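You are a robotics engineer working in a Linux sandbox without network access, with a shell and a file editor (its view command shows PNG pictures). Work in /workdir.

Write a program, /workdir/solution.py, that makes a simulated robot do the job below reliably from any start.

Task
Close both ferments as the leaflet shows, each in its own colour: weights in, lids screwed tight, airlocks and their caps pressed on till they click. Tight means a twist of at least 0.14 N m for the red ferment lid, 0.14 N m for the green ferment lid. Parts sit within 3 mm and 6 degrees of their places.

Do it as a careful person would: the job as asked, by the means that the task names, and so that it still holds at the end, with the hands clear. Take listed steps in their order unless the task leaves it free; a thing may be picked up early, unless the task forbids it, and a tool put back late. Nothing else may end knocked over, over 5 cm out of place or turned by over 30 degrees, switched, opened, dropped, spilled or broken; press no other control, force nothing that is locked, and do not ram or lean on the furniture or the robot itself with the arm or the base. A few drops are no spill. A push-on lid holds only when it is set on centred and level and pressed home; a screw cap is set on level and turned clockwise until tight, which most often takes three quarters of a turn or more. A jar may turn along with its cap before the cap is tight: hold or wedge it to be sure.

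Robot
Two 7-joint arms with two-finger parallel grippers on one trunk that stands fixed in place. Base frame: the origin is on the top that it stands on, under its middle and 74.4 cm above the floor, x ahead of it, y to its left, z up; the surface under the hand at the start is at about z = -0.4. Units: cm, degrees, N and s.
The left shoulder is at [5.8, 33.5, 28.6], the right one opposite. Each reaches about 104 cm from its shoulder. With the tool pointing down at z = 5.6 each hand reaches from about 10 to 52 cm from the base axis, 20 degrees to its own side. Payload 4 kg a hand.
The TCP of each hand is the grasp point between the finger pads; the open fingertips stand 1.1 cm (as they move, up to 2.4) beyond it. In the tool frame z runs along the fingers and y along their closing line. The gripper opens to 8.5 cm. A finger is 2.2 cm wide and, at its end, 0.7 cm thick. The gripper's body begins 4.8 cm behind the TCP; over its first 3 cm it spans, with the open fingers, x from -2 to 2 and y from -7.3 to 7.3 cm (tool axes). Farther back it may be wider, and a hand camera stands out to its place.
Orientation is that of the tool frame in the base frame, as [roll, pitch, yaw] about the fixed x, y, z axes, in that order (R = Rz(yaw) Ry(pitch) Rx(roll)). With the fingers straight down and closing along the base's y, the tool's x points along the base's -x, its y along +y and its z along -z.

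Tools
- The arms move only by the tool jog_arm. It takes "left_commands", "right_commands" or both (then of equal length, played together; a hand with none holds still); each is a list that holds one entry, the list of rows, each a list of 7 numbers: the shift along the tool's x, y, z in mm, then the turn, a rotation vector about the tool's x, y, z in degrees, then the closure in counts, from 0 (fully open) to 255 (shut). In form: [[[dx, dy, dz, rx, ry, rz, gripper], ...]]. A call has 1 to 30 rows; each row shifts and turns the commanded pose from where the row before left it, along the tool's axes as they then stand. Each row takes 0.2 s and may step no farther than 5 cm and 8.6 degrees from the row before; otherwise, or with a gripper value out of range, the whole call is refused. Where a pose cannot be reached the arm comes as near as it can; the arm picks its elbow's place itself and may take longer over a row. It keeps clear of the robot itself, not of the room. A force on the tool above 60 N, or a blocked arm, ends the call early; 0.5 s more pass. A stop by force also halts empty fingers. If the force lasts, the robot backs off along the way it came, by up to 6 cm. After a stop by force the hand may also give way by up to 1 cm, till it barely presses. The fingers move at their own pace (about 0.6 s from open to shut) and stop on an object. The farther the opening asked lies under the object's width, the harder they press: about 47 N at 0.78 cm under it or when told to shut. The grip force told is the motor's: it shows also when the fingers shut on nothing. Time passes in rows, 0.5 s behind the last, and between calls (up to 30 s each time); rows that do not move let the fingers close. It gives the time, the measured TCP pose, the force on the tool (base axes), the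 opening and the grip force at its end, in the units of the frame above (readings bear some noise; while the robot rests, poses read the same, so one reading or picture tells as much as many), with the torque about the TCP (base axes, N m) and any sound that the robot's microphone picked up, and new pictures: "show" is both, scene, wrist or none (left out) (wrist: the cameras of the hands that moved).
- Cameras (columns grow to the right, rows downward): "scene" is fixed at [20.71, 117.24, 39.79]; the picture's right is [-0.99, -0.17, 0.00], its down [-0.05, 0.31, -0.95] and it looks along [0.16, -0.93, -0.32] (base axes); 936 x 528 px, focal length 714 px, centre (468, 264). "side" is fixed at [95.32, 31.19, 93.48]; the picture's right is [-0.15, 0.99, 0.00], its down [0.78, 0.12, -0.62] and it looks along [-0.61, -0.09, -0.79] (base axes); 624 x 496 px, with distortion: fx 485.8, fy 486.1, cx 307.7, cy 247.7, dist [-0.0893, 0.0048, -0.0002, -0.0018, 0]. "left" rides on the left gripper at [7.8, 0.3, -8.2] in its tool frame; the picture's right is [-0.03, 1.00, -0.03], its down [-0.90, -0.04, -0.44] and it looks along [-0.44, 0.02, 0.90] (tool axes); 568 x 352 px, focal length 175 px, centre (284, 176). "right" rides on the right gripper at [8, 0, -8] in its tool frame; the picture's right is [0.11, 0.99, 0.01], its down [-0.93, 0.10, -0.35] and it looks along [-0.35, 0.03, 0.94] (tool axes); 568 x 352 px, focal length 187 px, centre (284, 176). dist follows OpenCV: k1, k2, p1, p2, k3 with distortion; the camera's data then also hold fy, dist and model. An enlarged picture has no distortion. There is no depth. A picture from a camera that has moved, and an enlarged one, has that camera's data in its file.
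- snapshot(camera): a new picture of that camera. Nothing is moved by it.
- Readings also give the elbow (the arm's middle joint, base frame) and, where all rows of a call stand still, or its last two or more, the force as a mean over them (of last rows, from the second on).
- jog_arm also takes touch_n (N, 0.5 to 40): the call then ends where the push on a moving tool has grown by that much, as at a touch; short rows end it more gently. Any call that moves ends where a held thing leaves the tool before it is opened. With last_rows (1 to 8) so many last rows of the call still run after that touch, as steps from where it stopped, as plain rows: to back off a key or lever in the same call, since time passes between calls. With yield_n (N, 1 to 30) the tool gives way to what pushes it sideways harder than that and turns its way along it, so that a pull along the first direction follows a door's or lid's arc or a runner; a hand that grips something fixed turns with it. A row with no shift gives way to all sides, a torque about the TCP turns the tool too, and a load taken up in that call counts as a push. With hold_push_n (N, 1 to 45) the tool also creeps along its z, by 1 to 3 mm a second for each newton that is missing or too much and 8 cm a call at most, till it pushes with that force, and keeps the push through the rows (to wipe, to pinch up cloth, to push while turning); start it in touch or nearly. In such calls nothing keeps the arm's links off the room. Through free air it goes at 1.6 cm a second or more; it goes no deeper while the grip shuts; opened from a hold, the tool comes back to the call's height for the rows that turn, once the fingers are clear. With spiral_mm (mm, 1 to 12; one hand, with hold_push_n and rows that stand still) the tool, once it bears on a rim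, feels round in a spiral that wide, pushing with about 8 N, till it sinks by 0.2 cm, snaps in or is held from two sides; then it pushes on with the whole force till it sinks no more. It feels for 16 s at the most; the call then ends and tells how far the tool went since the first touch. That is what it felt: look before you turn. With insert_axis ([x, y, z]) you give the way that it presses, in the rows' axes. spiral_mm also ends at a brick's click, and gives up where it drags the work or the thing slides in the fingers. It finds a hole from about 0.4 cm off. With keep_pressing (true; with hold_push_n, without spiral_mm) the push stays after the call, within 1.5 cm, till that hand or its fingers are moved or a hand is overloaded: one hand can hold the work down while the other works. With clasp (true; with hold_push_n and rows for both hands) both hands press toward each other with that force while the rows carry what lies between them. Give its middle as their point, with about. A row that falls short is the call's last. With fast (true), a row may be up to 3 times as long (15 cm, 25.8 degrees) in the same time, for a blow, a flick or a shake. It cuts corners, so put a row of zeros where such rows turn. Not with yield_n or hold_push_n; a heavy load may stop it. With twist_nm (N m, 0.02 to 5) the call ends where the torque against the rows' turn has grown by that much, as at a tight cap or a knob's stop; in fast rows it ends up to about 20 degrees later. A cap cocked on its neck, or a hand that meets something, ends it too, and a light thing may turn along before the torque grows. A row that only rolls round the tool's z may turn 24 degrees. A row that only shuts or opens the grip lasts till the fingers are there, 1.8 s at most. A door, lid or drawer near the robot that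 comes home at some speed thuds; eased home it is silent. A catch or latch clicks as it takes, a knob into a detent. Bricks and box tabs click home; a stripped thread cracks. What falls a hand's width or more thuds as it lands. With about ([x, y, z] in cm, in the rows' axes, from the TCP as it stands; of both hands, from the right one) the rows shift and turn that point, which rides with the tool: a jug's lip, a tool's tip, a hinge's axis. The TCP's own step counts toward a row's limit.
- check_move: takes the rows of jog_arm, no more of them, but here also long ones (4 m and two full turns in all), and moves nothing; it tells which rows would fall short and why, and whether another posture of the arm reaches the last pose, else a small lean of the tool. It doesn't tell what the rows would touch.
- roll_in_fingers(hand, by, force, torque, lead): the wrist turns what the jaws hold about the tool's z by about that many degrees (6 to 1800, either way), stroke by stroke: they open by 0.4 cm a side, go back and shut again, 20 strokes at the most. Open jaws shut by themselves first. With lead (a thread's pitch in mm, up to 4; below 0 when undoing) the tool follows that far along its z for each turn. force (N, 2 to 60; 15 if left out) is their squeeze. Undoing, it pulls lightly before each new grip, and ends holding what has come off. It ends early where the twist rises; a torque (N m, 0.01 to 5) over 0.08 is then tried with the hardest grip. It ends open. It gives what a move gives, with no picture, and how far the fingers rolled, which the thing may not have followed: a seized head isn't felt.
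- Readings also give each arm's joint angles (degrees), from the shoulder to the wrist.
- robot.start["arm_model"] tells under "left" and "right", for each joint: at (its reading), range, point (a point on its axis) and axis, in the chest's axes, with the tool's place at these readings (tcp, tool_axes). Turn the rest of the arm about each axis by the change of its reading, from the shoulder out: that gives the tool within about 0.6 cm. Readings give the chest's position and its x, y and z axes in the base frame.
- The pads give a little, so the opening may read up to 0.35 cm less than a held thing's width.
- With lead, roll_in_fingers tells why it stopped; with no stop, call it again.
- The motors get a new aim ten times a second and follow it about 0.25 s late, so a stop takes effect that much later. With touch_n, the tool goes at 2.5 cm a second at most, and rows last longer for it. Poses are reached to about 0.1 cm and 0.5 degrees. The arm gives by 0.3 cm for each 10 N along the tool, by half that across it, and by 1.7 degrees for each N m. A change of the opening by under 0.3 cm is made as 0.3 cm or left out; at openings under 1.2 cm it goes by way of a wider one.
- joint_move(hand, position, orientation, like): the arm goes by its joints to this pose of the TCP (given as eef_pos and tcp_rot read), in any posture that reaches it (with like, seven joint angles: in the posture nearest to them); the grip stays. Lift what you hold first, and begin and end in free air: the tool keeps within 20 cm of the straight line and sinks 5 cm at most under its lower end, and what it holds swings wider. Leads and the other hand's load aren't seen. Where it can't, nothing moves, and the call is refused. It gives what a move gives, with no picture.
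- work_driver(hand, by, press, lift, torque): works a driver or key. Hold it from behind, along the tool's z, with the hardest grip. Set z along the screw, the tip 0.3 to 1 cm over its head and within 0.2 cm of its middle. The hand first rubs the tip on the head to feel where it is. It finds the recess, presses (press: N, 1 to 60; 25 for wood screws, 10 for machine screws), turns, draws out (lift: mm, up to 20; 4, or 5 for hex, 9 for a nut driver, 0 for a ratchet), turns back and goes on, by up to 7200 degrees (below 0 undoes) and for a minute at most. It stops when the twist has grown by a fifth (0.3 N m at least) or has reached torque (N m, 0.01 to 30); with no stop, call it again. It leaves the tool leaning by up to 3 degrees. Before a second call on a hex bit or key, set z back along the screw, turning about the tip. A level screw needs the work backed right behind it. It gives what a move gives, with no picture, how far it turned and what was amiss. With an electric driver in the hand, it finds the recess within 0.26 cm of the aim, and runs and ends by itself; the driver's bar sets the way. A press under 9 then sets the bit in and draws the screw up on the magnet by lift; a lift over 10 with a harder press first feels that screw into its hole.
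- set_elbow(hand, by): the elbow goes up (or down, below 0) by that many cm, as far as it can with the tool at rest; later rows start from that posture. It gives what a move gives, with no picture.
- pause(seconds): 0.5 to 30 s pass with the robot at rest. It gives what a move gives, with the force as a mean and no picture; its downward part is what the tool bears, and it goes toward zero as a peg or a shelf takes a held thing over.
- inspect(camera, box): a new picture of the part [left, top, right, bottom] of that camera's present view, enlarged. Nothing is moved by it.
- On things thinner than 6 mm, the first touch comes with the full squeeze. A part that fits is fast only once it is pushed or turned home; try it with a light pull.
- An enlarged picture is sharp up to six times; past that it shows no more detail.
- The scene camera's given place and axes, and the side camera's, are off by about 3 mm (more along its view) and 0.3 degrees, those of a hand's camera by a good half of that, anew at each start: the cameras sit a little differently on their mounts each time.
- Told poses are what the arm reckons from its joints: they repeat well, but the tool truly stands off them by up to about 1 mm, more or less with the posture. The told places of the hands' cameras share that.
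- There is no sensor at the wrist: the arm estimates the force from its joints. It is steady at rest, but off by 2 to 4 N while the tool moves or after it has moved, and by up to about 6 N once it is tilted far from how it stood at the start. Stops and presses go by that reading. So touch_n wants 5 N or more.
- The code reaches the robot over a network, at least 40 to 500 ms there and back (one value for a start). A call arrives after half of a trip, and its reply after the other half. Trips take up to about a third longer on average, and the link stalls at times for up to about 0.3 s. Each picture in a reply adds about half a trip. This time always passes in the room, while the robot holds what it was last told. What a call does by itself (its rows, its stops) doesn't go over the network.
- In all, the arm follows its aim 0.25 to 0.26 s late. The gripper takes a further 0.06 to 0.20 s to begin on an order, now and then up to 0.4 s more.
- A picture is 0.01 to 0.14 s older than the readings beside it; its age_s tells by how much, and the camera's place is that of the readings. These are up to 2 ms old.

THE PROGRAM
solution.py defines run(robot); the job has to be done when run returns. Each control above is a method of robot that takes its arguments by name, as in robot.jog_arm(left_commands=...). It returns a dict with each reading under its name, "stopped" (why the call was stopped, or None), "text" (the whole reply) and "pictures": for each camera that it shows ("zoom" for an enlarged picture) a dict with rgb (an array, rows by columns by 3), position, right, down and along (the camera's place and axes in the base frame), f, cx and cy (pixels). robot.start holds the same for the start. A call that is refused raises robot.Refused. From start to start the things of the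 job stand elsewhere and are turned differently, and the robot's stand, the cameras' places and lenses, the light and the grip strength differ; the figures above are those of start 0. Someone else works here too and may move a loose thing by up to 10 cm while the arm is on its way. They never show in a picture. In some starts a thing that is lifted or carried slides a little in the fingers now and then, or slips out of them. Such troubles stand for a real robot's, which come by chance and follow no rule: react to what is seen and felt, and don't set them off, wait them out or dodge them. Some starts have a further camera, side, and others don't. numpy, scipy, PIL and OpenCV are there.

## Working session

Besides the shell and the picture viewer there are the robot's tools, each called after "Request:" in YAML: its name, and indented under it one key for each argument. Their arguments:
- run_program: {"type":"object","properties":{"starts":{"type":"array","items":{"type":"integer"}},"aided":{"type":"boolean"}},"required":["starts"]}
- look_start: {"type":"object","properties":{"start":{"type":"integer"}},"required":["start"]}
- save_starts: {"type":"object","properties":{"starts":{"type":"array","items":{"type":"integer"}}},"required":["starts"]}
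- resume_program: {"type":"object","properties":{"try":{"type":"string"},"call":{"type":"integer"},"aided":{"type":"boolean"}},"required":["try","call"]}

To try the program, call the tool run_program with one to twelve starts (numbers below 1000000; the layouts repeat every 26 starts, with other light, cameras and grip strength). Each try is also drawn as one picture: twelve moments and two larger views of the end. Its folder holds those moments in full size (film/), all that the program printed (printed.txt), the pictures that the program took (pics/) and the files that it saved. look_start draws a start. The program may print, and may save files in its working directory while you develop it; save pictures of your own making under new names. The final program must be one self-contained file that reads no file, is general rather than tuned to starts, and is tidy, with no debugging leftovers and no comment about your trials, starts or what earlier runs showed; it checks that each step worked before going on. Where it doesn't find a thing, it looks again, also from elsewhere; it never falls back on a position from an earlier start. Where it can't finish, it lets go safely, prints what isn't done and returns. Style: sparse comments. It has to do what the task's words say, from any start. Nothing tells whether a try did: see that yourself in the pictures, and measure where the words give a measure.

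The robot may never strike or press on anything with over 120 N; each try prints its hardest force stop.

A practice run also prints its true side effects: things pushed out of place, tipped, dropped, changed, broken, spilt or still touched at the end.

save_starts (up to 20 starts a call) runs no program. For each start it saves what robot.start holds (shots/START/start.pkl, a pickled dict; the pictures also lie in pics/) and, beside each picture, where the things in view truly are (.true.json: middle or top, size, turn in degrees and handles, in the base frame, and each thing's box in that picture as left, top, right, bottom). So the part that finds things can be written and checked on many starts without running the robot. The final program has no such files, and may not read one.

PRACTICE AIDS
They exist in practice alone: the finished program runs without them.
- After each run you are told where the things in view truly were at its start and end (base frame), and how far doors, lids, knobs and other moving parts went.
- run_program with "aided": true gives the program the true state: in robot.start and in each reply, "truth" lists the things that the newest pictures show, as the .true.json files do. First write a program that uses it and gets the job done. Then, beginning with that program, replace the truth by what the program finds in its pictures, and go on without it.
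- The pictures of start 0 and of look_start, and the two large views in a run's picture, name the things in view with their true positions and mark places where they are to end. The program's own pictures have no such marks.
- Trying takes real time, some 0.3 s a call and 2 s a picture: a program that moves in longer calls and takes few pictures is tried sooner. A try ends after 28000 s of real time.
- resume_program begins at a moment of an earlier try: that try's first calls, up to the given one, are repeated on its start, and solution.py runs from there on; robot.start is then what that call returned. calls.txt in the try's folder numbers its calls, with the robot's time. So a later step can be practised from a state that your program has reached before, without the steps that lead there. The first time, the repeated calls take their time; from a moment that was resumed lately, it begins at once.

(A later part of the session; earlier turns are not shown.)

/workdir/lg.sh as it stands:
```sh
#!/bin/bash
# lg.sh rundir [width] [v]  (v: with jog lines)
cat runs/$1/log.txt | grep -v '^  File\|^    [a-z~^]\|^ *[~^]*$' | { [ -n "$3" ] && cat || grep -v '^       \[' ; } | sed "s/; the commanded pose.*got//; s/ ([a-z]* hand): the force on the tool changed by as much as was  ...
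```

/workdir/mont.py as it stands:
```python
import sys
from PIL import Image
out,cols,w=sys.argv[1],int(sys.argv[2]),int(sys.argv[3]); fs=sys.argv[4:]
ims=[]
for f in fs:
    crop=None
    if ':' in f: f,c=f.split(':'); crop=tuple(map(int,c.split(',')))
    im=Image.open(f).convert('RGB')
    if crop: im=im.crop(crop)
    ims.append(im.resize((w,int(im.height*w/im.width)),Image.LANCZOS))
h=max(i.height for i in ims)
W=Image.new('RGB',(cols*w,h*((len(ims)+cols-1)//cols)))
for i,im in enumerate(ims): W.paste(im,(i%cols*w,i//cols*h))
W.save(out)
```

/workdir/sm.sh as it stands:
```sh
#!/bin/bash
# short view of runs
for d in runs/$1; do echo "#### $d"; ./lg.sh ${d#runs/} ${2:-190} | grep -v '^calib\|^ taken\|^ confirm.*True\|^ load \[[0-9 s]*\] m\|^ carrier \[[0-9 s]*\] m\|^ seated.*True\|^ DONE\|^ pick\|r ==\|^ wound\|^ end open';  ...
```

Request:
run_program:
  starts: [11,18,19,3,0,10,53,60]
  aided: true

```text
start 11: the program ran to its end; ended at 1037 s after 585 calls; force stops 0; side effects: none; picture: runs/023_start11/film.png
truly, at the start (base frame, cm): ferment stand middle [31.7, 21.1, 1.2], turned -68.0 degrees; chilli jar middle [52.4, 39.8, 4.9], turned -21.0 degrees; pickle weight middle [31.8, 39.7, 1.8], turned 132.0 degrees; airlock bell middle [39.4, 59.0, 2.6], turned -61.0 degrees; gherkin jar middle [31.9, -24.9, 6.5], turned -101.0 degrees; pickle weight middle [22.7, -24.4, 2.1], turned -95.0 degrees; airlock bell middle [32.1, -6.4, 2.6], turned 104.0 degrees; red ferment lid middle [35.1, 62.3, 1.7], turned 55.0 degrees; red airlock middle [20.9, 51.6, 1.1], turned -9.0 degrees; red airlock cap middle [47.4, 59.0, 1.4], turned 159.0 degrees; green ferment lid middle [23.5, -15.5, 1.7], turned -95.0 degrees; green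 airlock middle [42.3, -11.7, 1.1], turned -5.0 degrees; green airlock cap middle [36.6, -18.3, 1.4], turned -4.0 degrees; ferment leaflet middle [65.5, 48.7, 12.8], turned -94.0 degrees; chilli board middle [38.7, 52.2, 0.7], turned -99.0 degrees; butter muslin middle [59.2, 14.6, 2.7], its own corners [[46.3, 17.5, 3.4], [54.8, 7.2, 0.0], [59.7, 3.1, 1.5], [59.0, 15.2, 6.0]], 28% lying open
truly, at the end (base frame, cm): ferment stand middle [31.8, 21.2, 1.2], turned -69.0 degrees; chilli jar middle [30.0, 26.6, 6.8], turned 155.0 degrees; pickle weight middle [30.2, 26.6, 10.2], turned 31.0 degrees; airlock bell middle [30.0, 26.7, 17.2], turned -99.0 degrees; gherkin jar middle [34.2, 16.1, 6.8], turned -116.0 degrees; pickle weight middle [34.1, 16.0, 10.2], turned -142.0 degrees; airlock bell middle [34.2, 16.1, 17.2], turned 134.0 degrees; red ferment lid middle [30.0, 26.6, 12.3], turned -65.0 degrees; red airlock middle [30.0, 26.6, 16.3], turned 2.0 degrees; red airlock cap middle [30.0, 26.6, 20.3], turned 136.0 degrees; green ferment lid middle [34.2, 16.1, 12.3], turned 144.0 degrees; green airlock middle [34.2, 16.1, 16.3], turned 22.0 degrees; green airlock cap middle [34.2, 16.1, 20.3], turned 6.0 degrees; address label middle [16.2, -68.3, 7.0], turned -99.0 degrees; label feeder middle [18.8, -68.7, 3.3], turned -99.0 degrees; mint tea caddy middle [2.5, -71.7, 3.0], turned -109.0 degrees

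start 18: the program ran to its end; ended at 1292 s after 694 calls; force stops 0; side effects: none; picture: runs/023_start18/film.png
truly, at the start (base frame, cm): ferment stand middle [20.8, -7.1, 1.1], turned -119.0 degrees; chilli jar middle [37.2, 22.3, 6.4], turned -110.0 degrees; pickle weight middle [26.7, 22.3, 2.1], turned -98.0 degrees; airlock bell middle [36.1, 35.5, 2.6], turned -147.0 degrees; gherkin jar middle [24.4, -50.4, 6.4], turned -105.0 degrees; pickle weight middle [15.3, -49.4, 2.1], turned -99.0 degrees; airlock bell middle [24.7, -31.3, 2.6], turned 159.0 degrees; red ferment lid middle [28.0, 31.2, 1.7], turned -98.0 degrees; red airlock middle [29.0, 39.8, 2.3], turned -77.0 degrees; red airlock cap middle [21.6, 24.5, 1.0], turned -9.0 degrees; green ferment lid middle [16.6, -40.5, 1.7], turned -99.0 degrees; green airlock middle [41.0, -44.0, 1.1], turned -18.0 degrees; green airlock cap middle [15.4, -28.6, 1.3], turned 146.0 degrees; butter muslin middle [53.8, -10.9, 2.7], its own corners [[40.5, -9.5, 3.4], [50.2, -18.7, -0.1], [55.5, -22.2, 1.5], [53.5, -10.2, 6.1]], 28% lying open; enamel tray middle [52.0, -14.3, 0.7], turned -86.0 degrees; blue t-shirt middle [54.0, -47.9, 2.3], its own corners (two of the hem, then the upper outer ends) [[45.0, -50.2, -0.3], [52.3, -49.0, -0.4], [55.6, -53.0, 7.5], [47.1, -39.6, -0.4]], the middle of its top edge [63.8, -50.5, -0.3], 22% lying open
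truly, at the end (base frame, cm): ferment stand middle [20.9, -7.0, 1.1], turned -120.0 degrees; chilli jar middle [23.8, -2.2, 6.7], turned -110.0 degrees; pickle weight middle [23.9, -2.2, 10.2], turned -110.0 degrees; airlock bell middle [23.7, -2.2, 17.1], turned 84.0 degrees; gherkin jar middle [18.3, -11.9, 6.7], turned -59.0 degrees; pickle weight middle [18.2, -12.0, 10.2], turned -53.0 degrees; airlock bell middle [18.3, -11.9, 17.1], turned 171.0 degrees; red ferment lid middle [23.8, -2.2, 12.2], turned 159.0 degrees; red airlock middle [23.8, -2.2, 16.3], turned 43.0 degrees; red airlock cap middle [23.8, -2.2, 20.3], turned -41.0 degrees; green ferment lid middle [18.3, -11.9, 12.2], turned -143.0 degrees; green airlock middle [18.3, -11.9, 16.3], turned 14.0 degrees; green airlock cap middle [18.3, -11.9, 20.3], turned -153.0 degrees; address label middle [9.9, -92.5, 7.0], turned -99.0 degrees; label feeder middle [12.4, -92.9, 3.2], turned -99.0 degrees; fruit leather box middle [-1.6, -84.8, 4.0], turned 173.0 degrees

start 19: the program ran to its end; ended at 1105 s after 657 calls; force stops 0; side effects: none; picture: runs/023_start19/film.png
truly, at the start (base frame, cm): ferment stand middle [30.3, -11.1, 1.6], turned -85.0 degrees; chilli jar middle [44.5, 20.0, 4.4], turned -88.0 degrees; pickle weight middle [22.5, 13.7, 2.6], turned -180.0 degrees; airlock bell middle [20.9, 32.0, 3.1], turned 22.0 degrees; gherkin jar middle [41.1, -51.3, 6.9], turned -90.0 degrees; pickle weight middle [32.0, -52.5, 2.6], turned -84.0 degrees; airlock bell middle [37.3, -32.6, 3.1], turned 73.0 degrees; red ferment lid middle [28.9, 18.5, 2.2], turned 91.0 degrees; red airlock middle [32.4, 38.6, 2.8], turned 41.0 degrees; red airlock cap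 middle [20.6, 36.7, 1.8], turned 6.0 degrees; green ferment lid middle [31.1, -43.5, 2.2], turned -84.0 degrees; green airlock middle [40.3, -42.6, 5.4], turned -84.0 degrees; green airlock cap middle [27.3, -33.5, 1.8], turned -154.0 degrees; enamel tray middle [51.8, -12.5, 1.2], turned -88.0 degrees; butter muslin middle [53.8, -9.2, 3.2], its own corners [[40.6, -7.1, 3.9], [49.8, -16.9, 0.4], [55.0, -20.6, 2.0], [53.6, -8.5, 6.5]], 28% lying open; ferment leaflet middle [58.2, 25.7, 13.2], turned -86.0 degrees
truly, at the end (base frame, cm): ferment stand middle [30.4, -10.8, 1.6], turned -85.0 degrees; chilli jar middle [30.1, -5.2, 7.2], turned 97.0 degrees; pickle weight middle [30.2, -5.2, 10.7], turned 139.0 degrees; airlock bell middle [30.2, -5.1, 17.6], turned 27.0 degrees; gherkin jar middle [31.0, -16.3, 7.2], turned -80.0 degrees; pickle weight middle [30.9, -16.2, 10.7], turned -94.0 degrees; airlock bell middle [31.2, -16.3, 17.6], turned 105.0 degrees; red ferment lid middle [30.1, -5.2, 12.7], turned -55.0 degrees; red airlock middle [30.1, -5.2, 16.8], turned 20.0 degrees; red airlock cap middle [30.1, -5.2, 20.8], turned -19.0 degrees; green ferment lid middle [31.0, -16.3, 12.7], turned -159.0 degrees; green airlock middle [31.0, -16.3, 16.8], turned -35.0 degrees; green airlock cap middle [31.0, -16.3, 20.8], turned -119.0 degrees; fruit leather box middle [22.9, -90.8, 4.5], turned -173.0 degrees; little jam jar middle [12.5, -92.8, 3.4], turned -76.0 degrees; address label middle [35.9, -95.6, 7.5], turned -84.0 degrees

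start 3: the program ran to its end; ended at 1375 s after 756 calls; force stops 0; side effects: none; picture: runs/023_start3/film.png
truly, at the start (base frame, cm): ferment stand middle [21.4, -13.2, 0.9], turned -130.0 degrees; chilli jar middle [46.2, 16.7, 4.8], turned -104.0 degrees; pickle weight middle [21.2, 20.7, 1.5], turned 63.0 degrees; airlock bell middle [29.1, 20.0, 2.4], turned -171.0 degrees; gherkin jar middle [26.2, -51.0, 6.2], turned -104.0 degrees; pickle weight middle [17.1, -50.0, 1.9], turned -98.0 degrees; airlock bell middle [31.1, -43.5, 2.4], turned 105.0 degrees; red ferment lid middle [41.9, 35.3, 1.5], turned 6.0 degrees; red airlock middle [33.9, 34.9, 2.1], turned -26.0 degrees; red airlock cap middle [24.3, 29.2, 1.1], turned 45.0 degrees; green ferment lid middle [18.3, -41.1, 1.5], turned -98.0 degrees; green airlock middle [37.1, -32.5, 0.9], turned -133.0 degrees; green airlock cap middle [18.2, -33.2, 1.1], turned -144.0 degrees; blue t-shirt middle [48.8, -42.6, 1.7], its own corners (two of the hem, then the upper outer ends) [[54.3, -33.8, -0.6], [50.8, -37.6, 1.0], [46.2, -30.1, 1.0], [56.3, -51.2, -0.6]], the middle of its top edge [43.9, -35.0, -0.6], 23% lying open; butter muslin middle [52.8, -15.0, 2.4], its own corners [[40.2, -10.8, 3.2], [47.7, -22.0, -0.3], [52.2, -26.5, 1.2], [52.7, -14.4, 5.8]], 28% lying open; ferment leaflet middle [61.7, 26.0, 12.5], turned -107.0 degrees
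truly, at the end (base frame, cm): ferment stand middle [21.5, -13.2, 0.9], turned -130.0 degrees; chilli jar middle [25.5, -9.1, 6.5], turned 85.0 degrees; pickle weight middle [25.6, -8.9, 10.0], turned 82.0 degrees; airlock bell middle [25.4, -9.1, 16.9], turned 63.0 degrees; gherkin jar middle [18.2, -17.6, 6.5], turned -88.0 degrees; pickle weight middle [18.1, -17.5, 10.0], turned 0.0 degrees; airlock bell middle [31.1, -43.5, 2.4], turned 105.0 degrees; red ferment lid middle [25.5, -9.1, 12.0], turned -149.0 degrees; red airlock middle [25.5, -9.1, 16.0], turned 27.0 degrees; red airlock cap middle [25.5, -9.1, 20.1], turned 80.0 degrees; green ferment lid middle [18.2, -17.6, 12.0], turned -76.0 degrees; green airlock middle [37.1, -32.5, 0.9], turned -133.0 degrees; green airlock cap middle [18.2, -33.2, 1.1], turned -144.0 degrees; address label middle [12.0, -93.1, 6.8], turned -98.0 degrees; label feeder middle [14.6, -93.4, 3.0], turned -98.0 degrees; fruit leather box middle [2.4, -87.2, 1.0], turned -110.0 degrees

start 0: the program ran to its end; ended at 1025 s after 643 calls; force stops 0; side effects: none; picture: runs/023_start0/film.png
truly, at the start (base frame, cm): ferment stand middle [23.6, 6.3, 1.3], turned -124.0 degrees; chilli jar middle [38.1, 38.5, 6.6], turned -90.0 degrees; pickle weight middle [24.2, 36.6, 2.2], turned 21.0 degrees; airlock bell middle [38.5, 56.6, 2.7], turned 11.0 degrees; gherkin jar middle [27.5, -31.2, 6.6], turned -105.0 degrees; pickle weight middle [18.3, -30.1, 2.2], turned -99.0 degrees; airlock bell middle [31.2, -11.5, 2.7], turned 69.0 degrees; red ferment lid middle [24.5, 46.0, 1.6], turned -45.0 degrees; red airlock middle [39.4, 47.1, 5.1], turned -99.0 degrees; red airlock cap middle [30.6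, 61.4, 1.1], turned 35.0 degrees; green ferment lid middle [19.7, -21.2, 1.8], turned -99.0 degrees; green airlock middle [44.6, -19.3, 1.2], turned -6.0 degrees; green airlock cap middle [16.4, -9.7, 1.1], turned -6.0 degrees; chilli board middle [34.7, 47.3, 0.8], turned -99.0 degrees; ferment leaflet middle [65.9, 44.7, 12.9], turned -104.0 degrees; butter muslin middle [59.4, 12.0, 2.8], its own corners [[46.6, 15.9, 3.5], [54.4, 4.8, 0.1], [59.1, 0.4, 1.7], [59.3, 12.6, 6.2]], 28% lying open
truly, at the end (base frame, cm): ferment stand middle [23.7, 6.2, 1.3], turned -124.0 degrees; chilli jar middle [27.1, 10.8, 6.9], turned -173.0 degrees; pickle weight middle [27.1, 10.9, 10.3], turned -47.0 degrees; airlock bell middle [27.2, 10.7, 17.3], turned -71.0 degrees; gherkin jar middle [20.9, 1.5, 6.9], turned -112.0 degrees; pickle weight middle [20.9, 1.5, 10.3], turned -119.0 degrees; airlock bell middle [20.9, 1.5, 17.3], turned 64.0 degrees; red ferment lid middle [27.1, 10.8, 12.4], turned 157.0 degrees; red airlock middle [27.1, 10.8, 16.4], turned -148.0 degrees; red airlock cap middle [27.1, 10.8, 20.4], turned -84.0 degrees; green ferment lid middle [20.9, 1.5, 12.4], turned 107.0 degrees; green airlock middle [20.9, 1.5, 16.4], turned 19.0 degrees; green airlock cap middle [20.9, 1.5, 20.4], turned 0.0 degrees; address label middle [12.8, -73.2, 7.1], turned -99.0 degrees; label feeder middle [15.3, -73.6, 3.4], turned -99.0 degrees; mint tea caddy middle [-0.9, -76.7, 3.1], turned -109.0 degrees

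start 10: the program ran to its end; ended at 998 s after 569 calls; force stops 0; side effects: none; picture: runs/023_start10/film.png
truly, at the start (base frame, cm): ferment stand middle [31.8, 20.0, 1.2], turned -107.0 degrees; chilli jar middle [43.4, 41.8, 6.5], turned -86.0 degrees; pickle weight middle [28.6, 40.5, 1.8], turned 89.0 degrees; airlock bell middle [46.5, 60.9, 2.7], turned -140.0 degrees; gherkin jar middle [30.7, -27.6, 6.5], turned -102.0 degrees; pickle weight middle [37.5, -13.9, 1.7], turned 73.0 degrees; airlock bell middle [30.3, -7.9, 2.7], turned 60.0 degrees; red ferment lid middle [34.9, 51.2, 1.8], turned -95.0 degrees; red airlock middle [37.4, 38.9, 2.4], turned -59.0 degrees; red airlock cap middle [39.4, 61.2, 1.4], turned 68.0 degrees; green ferment lid middle [22.4, -18.0, 1.8], turned -96.0 degrees; green airlock middle [31.5, -18.9, 5.0], turned -96.0 degrees; green airlock cap middle [23.8, -8.3, 1.4], turned -100.0 degrees; enamel tray middle [58.3, 10.2, 0.8], turned -98.0 degrees; butter muslin middle [60.7, 13.2, 2.8], its own corners [[48.2, 17.5, 3.5], [55.6, 6.3, 0.0], [59.9, 1.7, 1.6], [60.7, 13.8, 6.2]], 28% lying open; chilli board middle [39.3, 50.4, 0.8], turned -95.0 degrees
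truly, at the end (base frame, cm): ferment stand middle [31.8, 20.0, 1.2], turned -107.0 degrees; chilli jar middle [33.7, 25.4, 6.8], turned -144.0 degrees; pickle weight middle [33.7, 25.5, 10.3], turned 105.0 degrees; airlock bell middle [33.6, 25.4, 17.2], turned 154.0 degrees; gherkin jar middle [30.5, 14.7, 6.8], turned -114.0 degrees; pickle weight middle [30.6, 14.7, 10.3], turned 43.0 degrees; airlock bell middle [30.4, 14.7, 17.2], turned 102.0 degrees; red ferment lid middle [33.7, 25.4, 12.3], turned 84.0 degrees; red airlock middle [33.7, 25.4, 16.3], turned 85.0 degrees; red airlock cap middle [33.7, 25.4, 20.4], turned -9.0 degrees; green ferment lid middle [30.5, 14.7, 12.3], turned 162.0 degrees; green airlock middle [30.5, 14.7, 16.3], turned -68.0 degrees; green airlock cap middle [30.5, 14.7, 20.4], turned -88.0 degrees; address label middle [13.1, -68.2, 7.1], turned -101.0 degrees; label feeder middle [15.6, -68.7, 3.3], turned -101.0 degrees; mint tea caddy middle [-0.7, -71.2, 3.1], turned -111.0 degrees

start 53: the program ran to its end; ended at 1128 s after 619 calls; force stops 0; side effects: none; picture: runs/023_start53/film.png
truly, at the start (base frame, cm): ferment stand middle [23.5, -12.5, 0.9], turned -52.0 degrees; chilli jar middle [22.1, 26.4, 6.2], turned -110.0 degrees; pickle weight middle [18.3, 15.3, 1.5], turned -21.0 degrees; airlock bell middle [21.1, 41.5, 2.4], turned 153.0 degrees; gherkin jar middle [38.2, -52.2, 6.2], turned -91.0 degrees; pickle weight middle [29.1, -53.3, 1.9], turned -85.0 degrees; airlock bell middle [38.3, -33.2, 2.4], turned 21.0 degrees; red ferment lid middle [12.8, 24.1, 1.2], turned -98.0 degrees; red airlock middle [33.2, 31.5, 0.9], turned -2.0 degrees; red airlock cap middle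 [17.4, 42.0, 0.9], turned 32.0 degrees; green ferment lid middle [28.3, -44.3, 1.5], turned -85.0 degrees; green airlock middle [41.1, -42.0, 2.1], turned -32.0 degrees; green airlock cap middle [31.5, -33.7, 1.1], turned -122.0 degrees; ferment leaflet middle [47.4, 37.1, 12.5], turned -83.0 degrees; butter muslin middle [57.3, 1.3, 2.5], its own corners [[44.8, 5.8, 3.2], [52.0, -5.5, -0.3], [56.4, -10.2, 1.3], [57.4, 1.9, 6.0]], 28% lying open; enamel tray middle [54.9, -1.6, 0.5], turned -99.0 degrees
truly, at the end (base frame, cm): ferment stand middle [23.6, -12.5, 0.9], turned -53.0 degrees; chilli jar middle [20.6, -7.8, 6.5], turned -108.0 degrees; pickle weight middle [20.7, -7.9, 10.0], turned -39.0 degrees; airlock bell middle [20.5, -7.8, 16.9], turned 112.0 degrees; gherkin jar middle [27.1, -16.7, 6.5], turned -5.0 degrees; pickle weight middle [27.0, -16.6, 10.0], turned -30.0 degrees; airlock bell middle [27.1, -16.8, 16.9], turned 53.0 degrees; red ferment lid middle [20.6, -7.8, 12.0], turned 94.0 degrees; red airlock middle [20.6, -7.8, 16.0], turned 1.0 degrees; red airlock cap middle [20.6, -7.8, 20.1], turned -137.0 degrees; green ferment lid middle [27.1, -16.7, 12.0], turned -162.0 degrees; green airlock middle [27.1, -16.7, 16.0], turned -17.0 degrees; green airlock cap middle [27.1, -16.7, 20.1], turned -99.0 degrees; little jam jar middle [12.7, -90.7, 2.7], turned -74.0 degrees; address label middle [36.2, -92.3, 6.8], turned -82.0 degrees; fruit leather box middle [25.2, -90.9, 1.0], turned -61.0 degrees

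start 60: the program ran to its end; ended at 1259 s after 706 calls; force stops 0; side effects: none; picture: runs/023_start60/film.png
truly, at the start (base frame, cm): ferment stand middle [22.6, 0.7, 0.8], turned -55.0 degrees; chilli jar middle [17.6, 39.2, 6.1], turned -94.0 degrees; pickle weight middle [21.0, 19.8, 1.4], turned -2.0 degrees; airlock bell middle [20.2, 48.4, 0.2], turned 176.0 degrees; gherkin jar middle [35.7, -43.6, 6.1], turned -90.0 degrees; pickle weight middle [26.5, -44.9, 1.8], turned -84.0 degrees; airlock bell middle [38.5, -37.7, 2.3], turned -82.0 degrees; red ferment lid middle [17.0, 28.6, 1.4], turned 119.0 degrees; red airlock middle [31.9, 26.7, 1.9], turned 130.0 degrees; red airlock cap middle [32.9, 32.8, 0.6], turned 14.0 degrees; green ferment lid middle [25.6, -35.9, 1.4], turned -84.0 degrees; green airlock middle [34.8, -35.0, 4.6], turned -84.0 degrees; green airlock cap middle [21.5, -25.9, 1.0], turned 67.0 degrees; ferment leaflet middle [50.7, 31.1, 12.4], turned -81.0 degrees; butter muslin middle [50.9, -3.1, 2.3], its own corners [[37.7, -2.7, 2.9], [48.0, -11.2, -0.4], [53.5, -14.3, 1.2], [50.6, -2.5, 5.7]], 29% lying open; enamel tray middle [49.5, -6.6, 0.4], turned -81.0 degrees
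truly, at the end (base frame, cm): ferment stand middle [22.9, 0.6, 0.8], turned -56.0 degrees; chilli jar middle [20.1, 5.5, 6.4], turned 178.0 degrees; pickle weight middle [20.1, 5.6, 9.9], turned 178.0 degrees; airlock bell middle [20.1, 5.5, 16.8], turned -26.0 degrees; gherkin jar middle [26.4, -3.9, 6.4], turned -39.0 degrees; pickle weight middle [26.4, -3.9, 9.9], turned -62.0 degrees; airlock bell middle [26.3, -3.9, 16.8], turned -26.0 degrees; red ferment lid middle [20.1, 5.5, 11.9], turned 15.0 degrees; red airlock middle [20.1, 5.5, 15.9], turned 22.0 degrees; red airlock cap middle [20.1, 5.5, 20.0], turned 33.0 degrees; green ferment lid middle [26.4, -3.9, 11.9], turned -166.0 degrees; green airlock middle [26.4, -3.9, 15.9], turned -18.0 degrees; green airlock cap middle [26.4, -3.9, 20.0], turned 57.0 degrees; address label middle [32.1, -88.1, 6.7], turned -84.0 degrees; fruit leather box middle [19.0, -83.4, 0.9], turned -80.0 degrees; little jam jar middle [8.7, -85.5, 2.6], turned -76.0 degrees
```

```bash
cd /workdir; ./sm.sh '023*' | cut -c1-200
```

```text
#### runs/023_start0
[85 97s] survey table -0.26 stand [23.54 6.38 -0.26] 2
 tight [354 566s] [0.35 0.08] turned 451.00
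 tight [418 671s] [0.28 0.17] turned 449.00
Both ferments are closed.
[643 1025s] END 1406.60
#### runs/023_start10
[87 118s] survey table -0.48 stand [31.79 19.96 -0.48] 2
 tight [308 540s] [0.36 0.08] turned 451.00
 tight [371 656s] [0.42 0.06] turned 450.00
Both ferments are closed.
[569 998s] END 1320.53
#### runs/023_start11
[85 113s] survey table -0.44 stand [31.61 21.08 -0.44] 2
 tight [299 530s] [0.31 0.16] turned 450.00
 tight [363 648s] [0.48 0.04] turned 450.00
Both ferments are closed.
[585 1037s] END 1372.85
#### runs/023_start18
[87 118s] survey table -0.38 stand [20.76 -7.06 -0.38] 2
 SWING [88 153s] [27.23 17.92 43.79] [31.25 28.28 18.74] [ 67.44 56.42 0. 37.53 -0.11 86.33 -37.43] [ 70.9 40.3 1.4 23.3 5.8 116.8 -45. ]
 tight [303 529s] [ 0.32 -0.01] turned 449.00
 tight [386 692s] [ 0.31 -0.01] turned 450.00
 carrier [478 878s] EXC m 0.87 0.78 moved [0. 0. 0.] at [23.8 -2.14 16.17] tilt 0.0 err [ 0. 0.06 -0.13] true tilt 0
Setback: the red bell slipped out.
 seek ('at [31.77 22.02 1.91] tilt 86.8 err [-0.03 -0.08 0.21] true tilt 89', 0.81) [([31.8, 22.1, 1.7], 89), ([24.7, -31.3, 2.6], 0)]
 HUNT [486 891s] red bell at [31.77 22.02 1.91] tilt 86.8 err [-0.03 -0.08 0.21] true tilt 89
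 ends [496 920s] at [31.77 22.02 1.91] tilt 86.8 err [-0.03 -0.08 0.21] true tilt 89 [0.85, 0.72]
Both ferments are closed.
[694 1292s] END 1735.54
[88 153s] r 16  [27.23 17.92 43.79] F [-0.6 -0.4 -1.1] Mz 0.26 w 8.53 0.00 j7 -45 ['right hand out of reach, approached as far as the arm can: row 12 (row 12: joint 6 at its end (1 is at the shoulder)
[478 878s] l 16  [36.38 12.45 28.7 ] F [-1.7  0.7 -0.1] Mz -0.13 w 1.25 0.10 j7 -9 ['heard: thud', 'stopped in row 11 (left hand): the held thing left the tool; the commanded pose is now the measured 
#### runs/023_start19
[86 106s] survey table 0.01 stand [ 30.07 -10.86 0.01] 2
 ends [95 158s] at [44.45 20.07 4.19] tilt 74.7 err [-0.05 0.07 -0.21] true tilt 72 [0.47, 0.36]
Setback: the red lid has moved.
 seek ('at [32.94 23.08 2.28] tilt 1.0 err [-0.16 0.18 0.08] true tilt 0', 0.88) [([33.1, 22.9, 2.2], 0)]
 HUNT [252 400s] red lid at [32.94 23.08 2.28] tilt 1.0 err [-0.16 0.18 0.08] true tilt 0
 carrier [263 417s] EXC m 0.91 0.82 moved [0. 0. 0.] at [30.37 -5.02 7.14] tilt 0.0 err [ 0.07 0.08 -0.06] true tilt 0
Setback: the red lid slipped out.
 seek ('at [38.48 4.82 1.06] tilt 0.8 err [-0.02 0.22 0.06] true tilt 0', 0.89) [([38.5, 4.6, 1.0], 0)]
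 HUNT [272 431s] red lid at [38.48 4.82 1.06] tilt 0.8 err [-0.02 0.22 0.06] true tilt 0
 tight [337 542s] [0.38 0.13] turned 450.00
 tight [402 654s] [ 0.5 -0.02] turned 450.00
Both ferments are closed.
[657 1105s] END 1374.40
[263 417s] r 10  [38.85  1.56 17.56] F [ 0.2  0.3 -0.2] Mz -0.08 w 4.48 0.00 j7 24 ['heard: thud', 'stopped in row 7 (right hand): the held thing left the tool; the commanded pose is now the measured 
#### runs/023_start3
[86 111s] survey table -0.70 stand [ 21.37 -13.11 -0.7 ] 2
 tight [349 611s] [0.4 0.15] turned 450.00
 tight [434 791s] [0.43 0.03] turned 449.00
Setback: the fingers met something beside the green airlock.
 seek ('at [ 37.17 -32.52 0.59] tilt 88.4 err [ 0.07 -0.02 -0.31] true tilt 90', 0.58) [([37.1, -32.5, 0.9], 90)]
 HUNT [501 926s] green airlock at [ 37.17 -32.52 0.59] tilt 88.4 err [ 0.07 -0.02 -0.31] true tilt 90
Setback: the fingers met something beside the green airlock.
 seek ('at [ 37.17 -32.49 0.56] tilt 88.3 err [ 0.07 0.01 -0.34] true tilt 90', 0.57) [([37.1, -32.5, 0.9], 90)]
 HUNT [520 964s] green airlock at [ 37.17 -32.49 0.56] tilt 88.3 err [ 0.07 0.01 -0.34] true tilt 90
Setback: the fingers met something beside the green airlock.
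 seek ('at [ 37.16 -32.49 0.62] tilt 88.8 err [ 0.06 0.01 -0.28] true tilt 90', 0.56) [([37.1, -32.5, 0.9], 90)]
 HUNT [540 1003s] green airlock at [ 37.16 -32.49 0.62] tilt 88.8 err [ 0.06 0.01 -0.28] true tilt 90
Setback: the fingers met something beside the green airlock.
 seek ('at [ 19.18 -32.12 5.28] tilt 162.9 err [-17.92 0.38 4.38] true tilt 90', 0.69) [([37.1, -32.5, 0.9], 90)]
 HUNT [561 1046s] green airlock at [ 19.18 -32.12 5.28] tilt 162.9 err [-17.92 0.38 4.38] true tilt 90
 confirm [565 1058s] False [0.21, 0.19] m 0.19 0.19 0.22 at [ 19.18 -32.12 5.28] tilt 162.9 err [-17.92 0.38 4.38] true tilt 90 
Setback: the green airlock is not where it was.
 seek ('at [ 19.21 -16.42 13.07] tilt 82.3 err [-17.89 16.08 12.17] true tilt 90', 0.24) [([37.1, -32.5, 0.9], 90)]
[648 1170s] survey table -0.73 stand [ 21.5 -13.07 -0.73] 2
 HUNT [648 1170s] green airlock at [ 37.18 -32.52 0.68] tilt 89.0 err [ 0.08 -0.02 -0.22] true tilt 90
Setback: the fingers met something beside the green airlock.
 carrier [676 1244s] EXC m 0.83 0.84 moved [0. 0. 0.] at [25.43 -9.07 15.92] tilt 0.0 err [-0.07 0.03 -0.08] true tilt 0
Setback: the red bell slipped out.
 seek ('at [31.65 8.23 0.2 ] tilt 85.5 err [ 0.15 0.03 -0.1 ] true tilt 89', 0.82) [([31.5, 8.2, 0.3], 89), ([31.1, -43.5, 2.4], 0)]
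 HUNT [685 1258s] red bell at [31.65 8.23 0.2 ] tilt 85.5 err [ 0.15 0.03 -0.1 ] true tilt 89
 ends [689 1267s] at [31.65 8.23 0.2 ] tilt 85.5 err [ 0.15 0.03 -0.1 ] true tilt 89 [0.87, 0.76]
Not done: green airlock, green ferment's bell, green ferment's cap.
[756 1375s] END 1703.86
[676 1244s] r 11  [34.31  7.98 19.99] F [1.9 1.6 0.4] Mz 0.01 w 1.12 0.10 j7 10 ['heard: thud', 'stopped in row 5 (right hand): the held thing left the tool; the commanded pose is now the measured one
#### runs/023_start53
[85 108s] survey table -0.80 stand [ 23.45 -12.41 -0.8 ] 2
 tight [317 564s] [0.38 0.15] turned 451.00
 tight [386 696s] [ 0.3 -0. ] turned 451.00
Both ferments are closed.
[619 1128s] END 1465.42
#### runs/023_start60
[85 108s] survey table -0.77 stand [22.61 0.61 -0.77] 2
 tight [371 642s] [0.26 0.12] turned 450.00
 tight [460 816s] [ 0.26 -0.02] turned 450.00
 ends [530 951s] at [20.36 48.41 0.1 ] tilt 88.9 err [ 0.16 0.01 -0.1 ] true tilt 89 [0.86, 0.67]
Both ferments are closed.
[706 1258s] END 1615.68
```

```bash
cd /workdir && ./lg.sh 023_start3 200 v | sed -n '/== green airlock/,/== red bell/p' | head -40; ls runs/023_start3/pics | grep png | tr '\n' ' ' | cut -c1-300; python3 mont.py tmp/b.png 4 400 runs/023_start3/dbg/04[89]*airlock* runs/023_start3/dbg/0501*
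```

```text
[475 870s] 1158r == green airlock
 confirm [484 895s] True [0.64, 0.45] m 0.32 0.64 0.65 at [ 37.13 -32.54 0.83] tilt 89.5 err [ 0.03 -0.04 -0.07] true tilt 90 
 pick [485 900s] right cost 5.35 lean 90.00 tooltilt 0.45 open 4.30 [-11. 20. -17. 129. 11. 32. -58.]
 [490 907s] r 7 t8 [ 35.88 -31.29 3.93] F [0.2 0.2 2.3] Mz -0.23 w 4.32 0.30 j7 -62 ["stopped in row 6 TOUCH"]
 [491 908s] r 4 t8 [ 35.83 -31.31 3.92] F [0.7 1.7 2.2] Mz -0.13 w 4.36 0.60 j7 -61 ["stopped in row 2 TOUCH"]
Setback: the fingers met something beside the green airlock.
 [492 910s] r 1 [ 35.86 -31.4 3.93] F [1. 1. 1.2] Mz -0.24 w 4.93 0.00 j7 -61 
 [494 912s] r 1 [ 35.84 -31.39 8.93] F [0.6 1.2 0. ] Mz 0.00 w 8.53 0.10 j7 -57 
 seek ('at [ 37.17 -32.52 0.59] tilt 88.4 err [ 0.07 -0.02 -0.31] true tilt 90', 0.58) [([37.1, -32.5, 0.9], 90)]
 HUNT [501 926s] green airlock at [ 37.17 -32.52 0.59] tilt 88.4 err [ 0.07 -0.02 -0.31] true tilt 90
[501 926s] 1214r == green airlock
 confirm [505 938s] True [0.65, 0.46] m 0.32 0.65 0.66 at [ 37.1 -32.53 0.82] tilt 89.6 err [ 0. -0.03 -0.08] true tilt 90 
 pick [506 943s] right cost 5.65 lean 90.00 tooltilt 0.36 open 4.30 [ -1. 20. -4. 130. 2. 31. -48.]
 [510 948s] r 7 t8 [ 35.84 -31.36 3.92] F [0.8 3.4 3.1] Mz -0.12 w 4.28 0.30 j7 -48 ["stopped in row 5 TOUCH"]
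 [511 950s] r 4 t8 [ 35.9 -31.27 3.92] F [0.7 1.2 4.6] Mz -0.07 w 4.28 0.00 j7 -48 ["stopped in row 2 TOUCH"]
Setback: the fingers met something beside the green airlock.
 [512 951s] r 1 [ 35.85 -31.32 3.86] F [1.3 1. 1.6] Mz -0.08 w 4.90 0.00 j7 -49 
 [514 954s] r 1 [ 35.87 -31.3 8.83] F [ 0.1 1.9 -0.7] Mz -0.20 w 8.53 0.00 j7 -48 
 seek ('at [ 37.17 -32.49 0.56] tilt 88.3 err [ 0.07 0.01 -0.34] true tilt 90', 0.57) [([37.1, -32.5, 0.9], 90)]
 HUNT [520 964s] green airlock at [ 37.17 -32.49 0.56] tilt 88.3 err [ 0.07 0.01 -0.34] true tilt 90
[520 964s] 1258r == green airlock
 confirm [524 976s] True [0.66, 0.48] m 0.35 0.67 0.66 at [ 37.14 -32.54 0.82] tilt 89.7 err [ 0.04 -0.04 -0.08] true tilt 90 
 pick [525 981s] right cost 5.59 lean 90.00 tooltilt 0.29 open 4.30 [ -3. 20. -8. 130. 5. 31. -52.]
 [530 987s] r 7 t8 [ 35.9 -31.25 3.95] F [1.1 0.5 2. ] Mz -0.24 w 4.28 0.00 j7 -53 ["stopped in row 5 TOUCH"]
 [531 989s] r 4 t8 [ 35.89 -31.34 3.93] F [1.4 0.3 0.5] Mz -0.13 w 4.28 0.30 j7 -52 ["stopped in row 3 TOUCH"]
Setback: the fingers met something beside the green airlock.
 [532 990s] r 1 [ 35.89 -31.33 3.95] F [ 1.7 0.7 -0.5] Mz -0.05 w 4.90 0.10 j7 -53 
 [534 993s] r 1 [ 35.89 -31.36 8.91] F [ 1.3 2.3 -0.2] Mz 0.08 w 8.53 0.00 j7 -51 
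 seek ('at [ 37.16 -32.49 0.62] tilt 88.8 err [ 0.06 0.01 -0.28] true tilt 90', 0.56) [([37.1, -32.5, 0.9], 90)]
 HUNT [540 1003s] green airlock at [ 37.16 -32.49 0.62] tilt 88.8 err [ 0.06 0.01 -0.28] true tilt 90
[540 1003s] 1302r == green airlock
 confirm [544 1015s] True [0.64, 0.46] m 0.46 0.64 0.65 at [ 37.12 -32.54 0.81] tilt 89.6 err [ 0.02 -0.04 -0.09] true tilt 90 
 pick [545 1020s] right cost 5.79 lean 90.00 tooltilt 0.40 open 4.30 [ -9. 20. -14. 129. 9. 31. -56.]
 [550 1026s] r 7 t8 [ 35.83 -31.34 3.88] F [0.6 1.5 3.5] Mz -0.08 w 4.28 0.60 j7 -59 ["stopped in row 6 TOUCH"]
 [551 1028s] r 4 t8 [ 35.93 -31.28 3.89] F [0.6 0.2 4.8] Mz 0.02 w 4.28 0.20 j7 -59 ["stopped in row 3 TOUCH"]
Setback: the fingers met something beside the green airlock.
 [552 1030s] r 1 [ 35.86 -31.33 3.94] F [1. 0.5 0.3] Mz 0.07 w 4.90 0.20 j7 -59 
 [554 1033s] r 1 [ 35.9 -31.32 8.79] F [ 0. 0.6 -1. ] Mz -0.06 w 8.53 0.00 j7 -55 
 seek ('at [ 19.18 -32.12 5.28] tilt 162.9 err [-17.92 0.38 4.38] true tilt 90', 0.69) [([37.1, -32.5, 0.9], 90)]
 HUNT [561 1046s] green airlock at [ 19.18 -32.12 5.28] tilt 162.9 err [-17.92 0.38 4.38] true tilt 90
000_left.png 000_right.png 000_scene.png 000_side.png 016_zoom.png 017_zoom.png 018_zoom.png 019_zoom.png 020_zoom.png 021_zoom.png 024_left.png 026_left.png 028_left.png 031_zoom.png 032_zoom.png 033_zoom.png 034_zoom.png 036_left.png 039_left.png 041_left.png 045_zoom.png 046_zoom.png 047_zoom.png
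```

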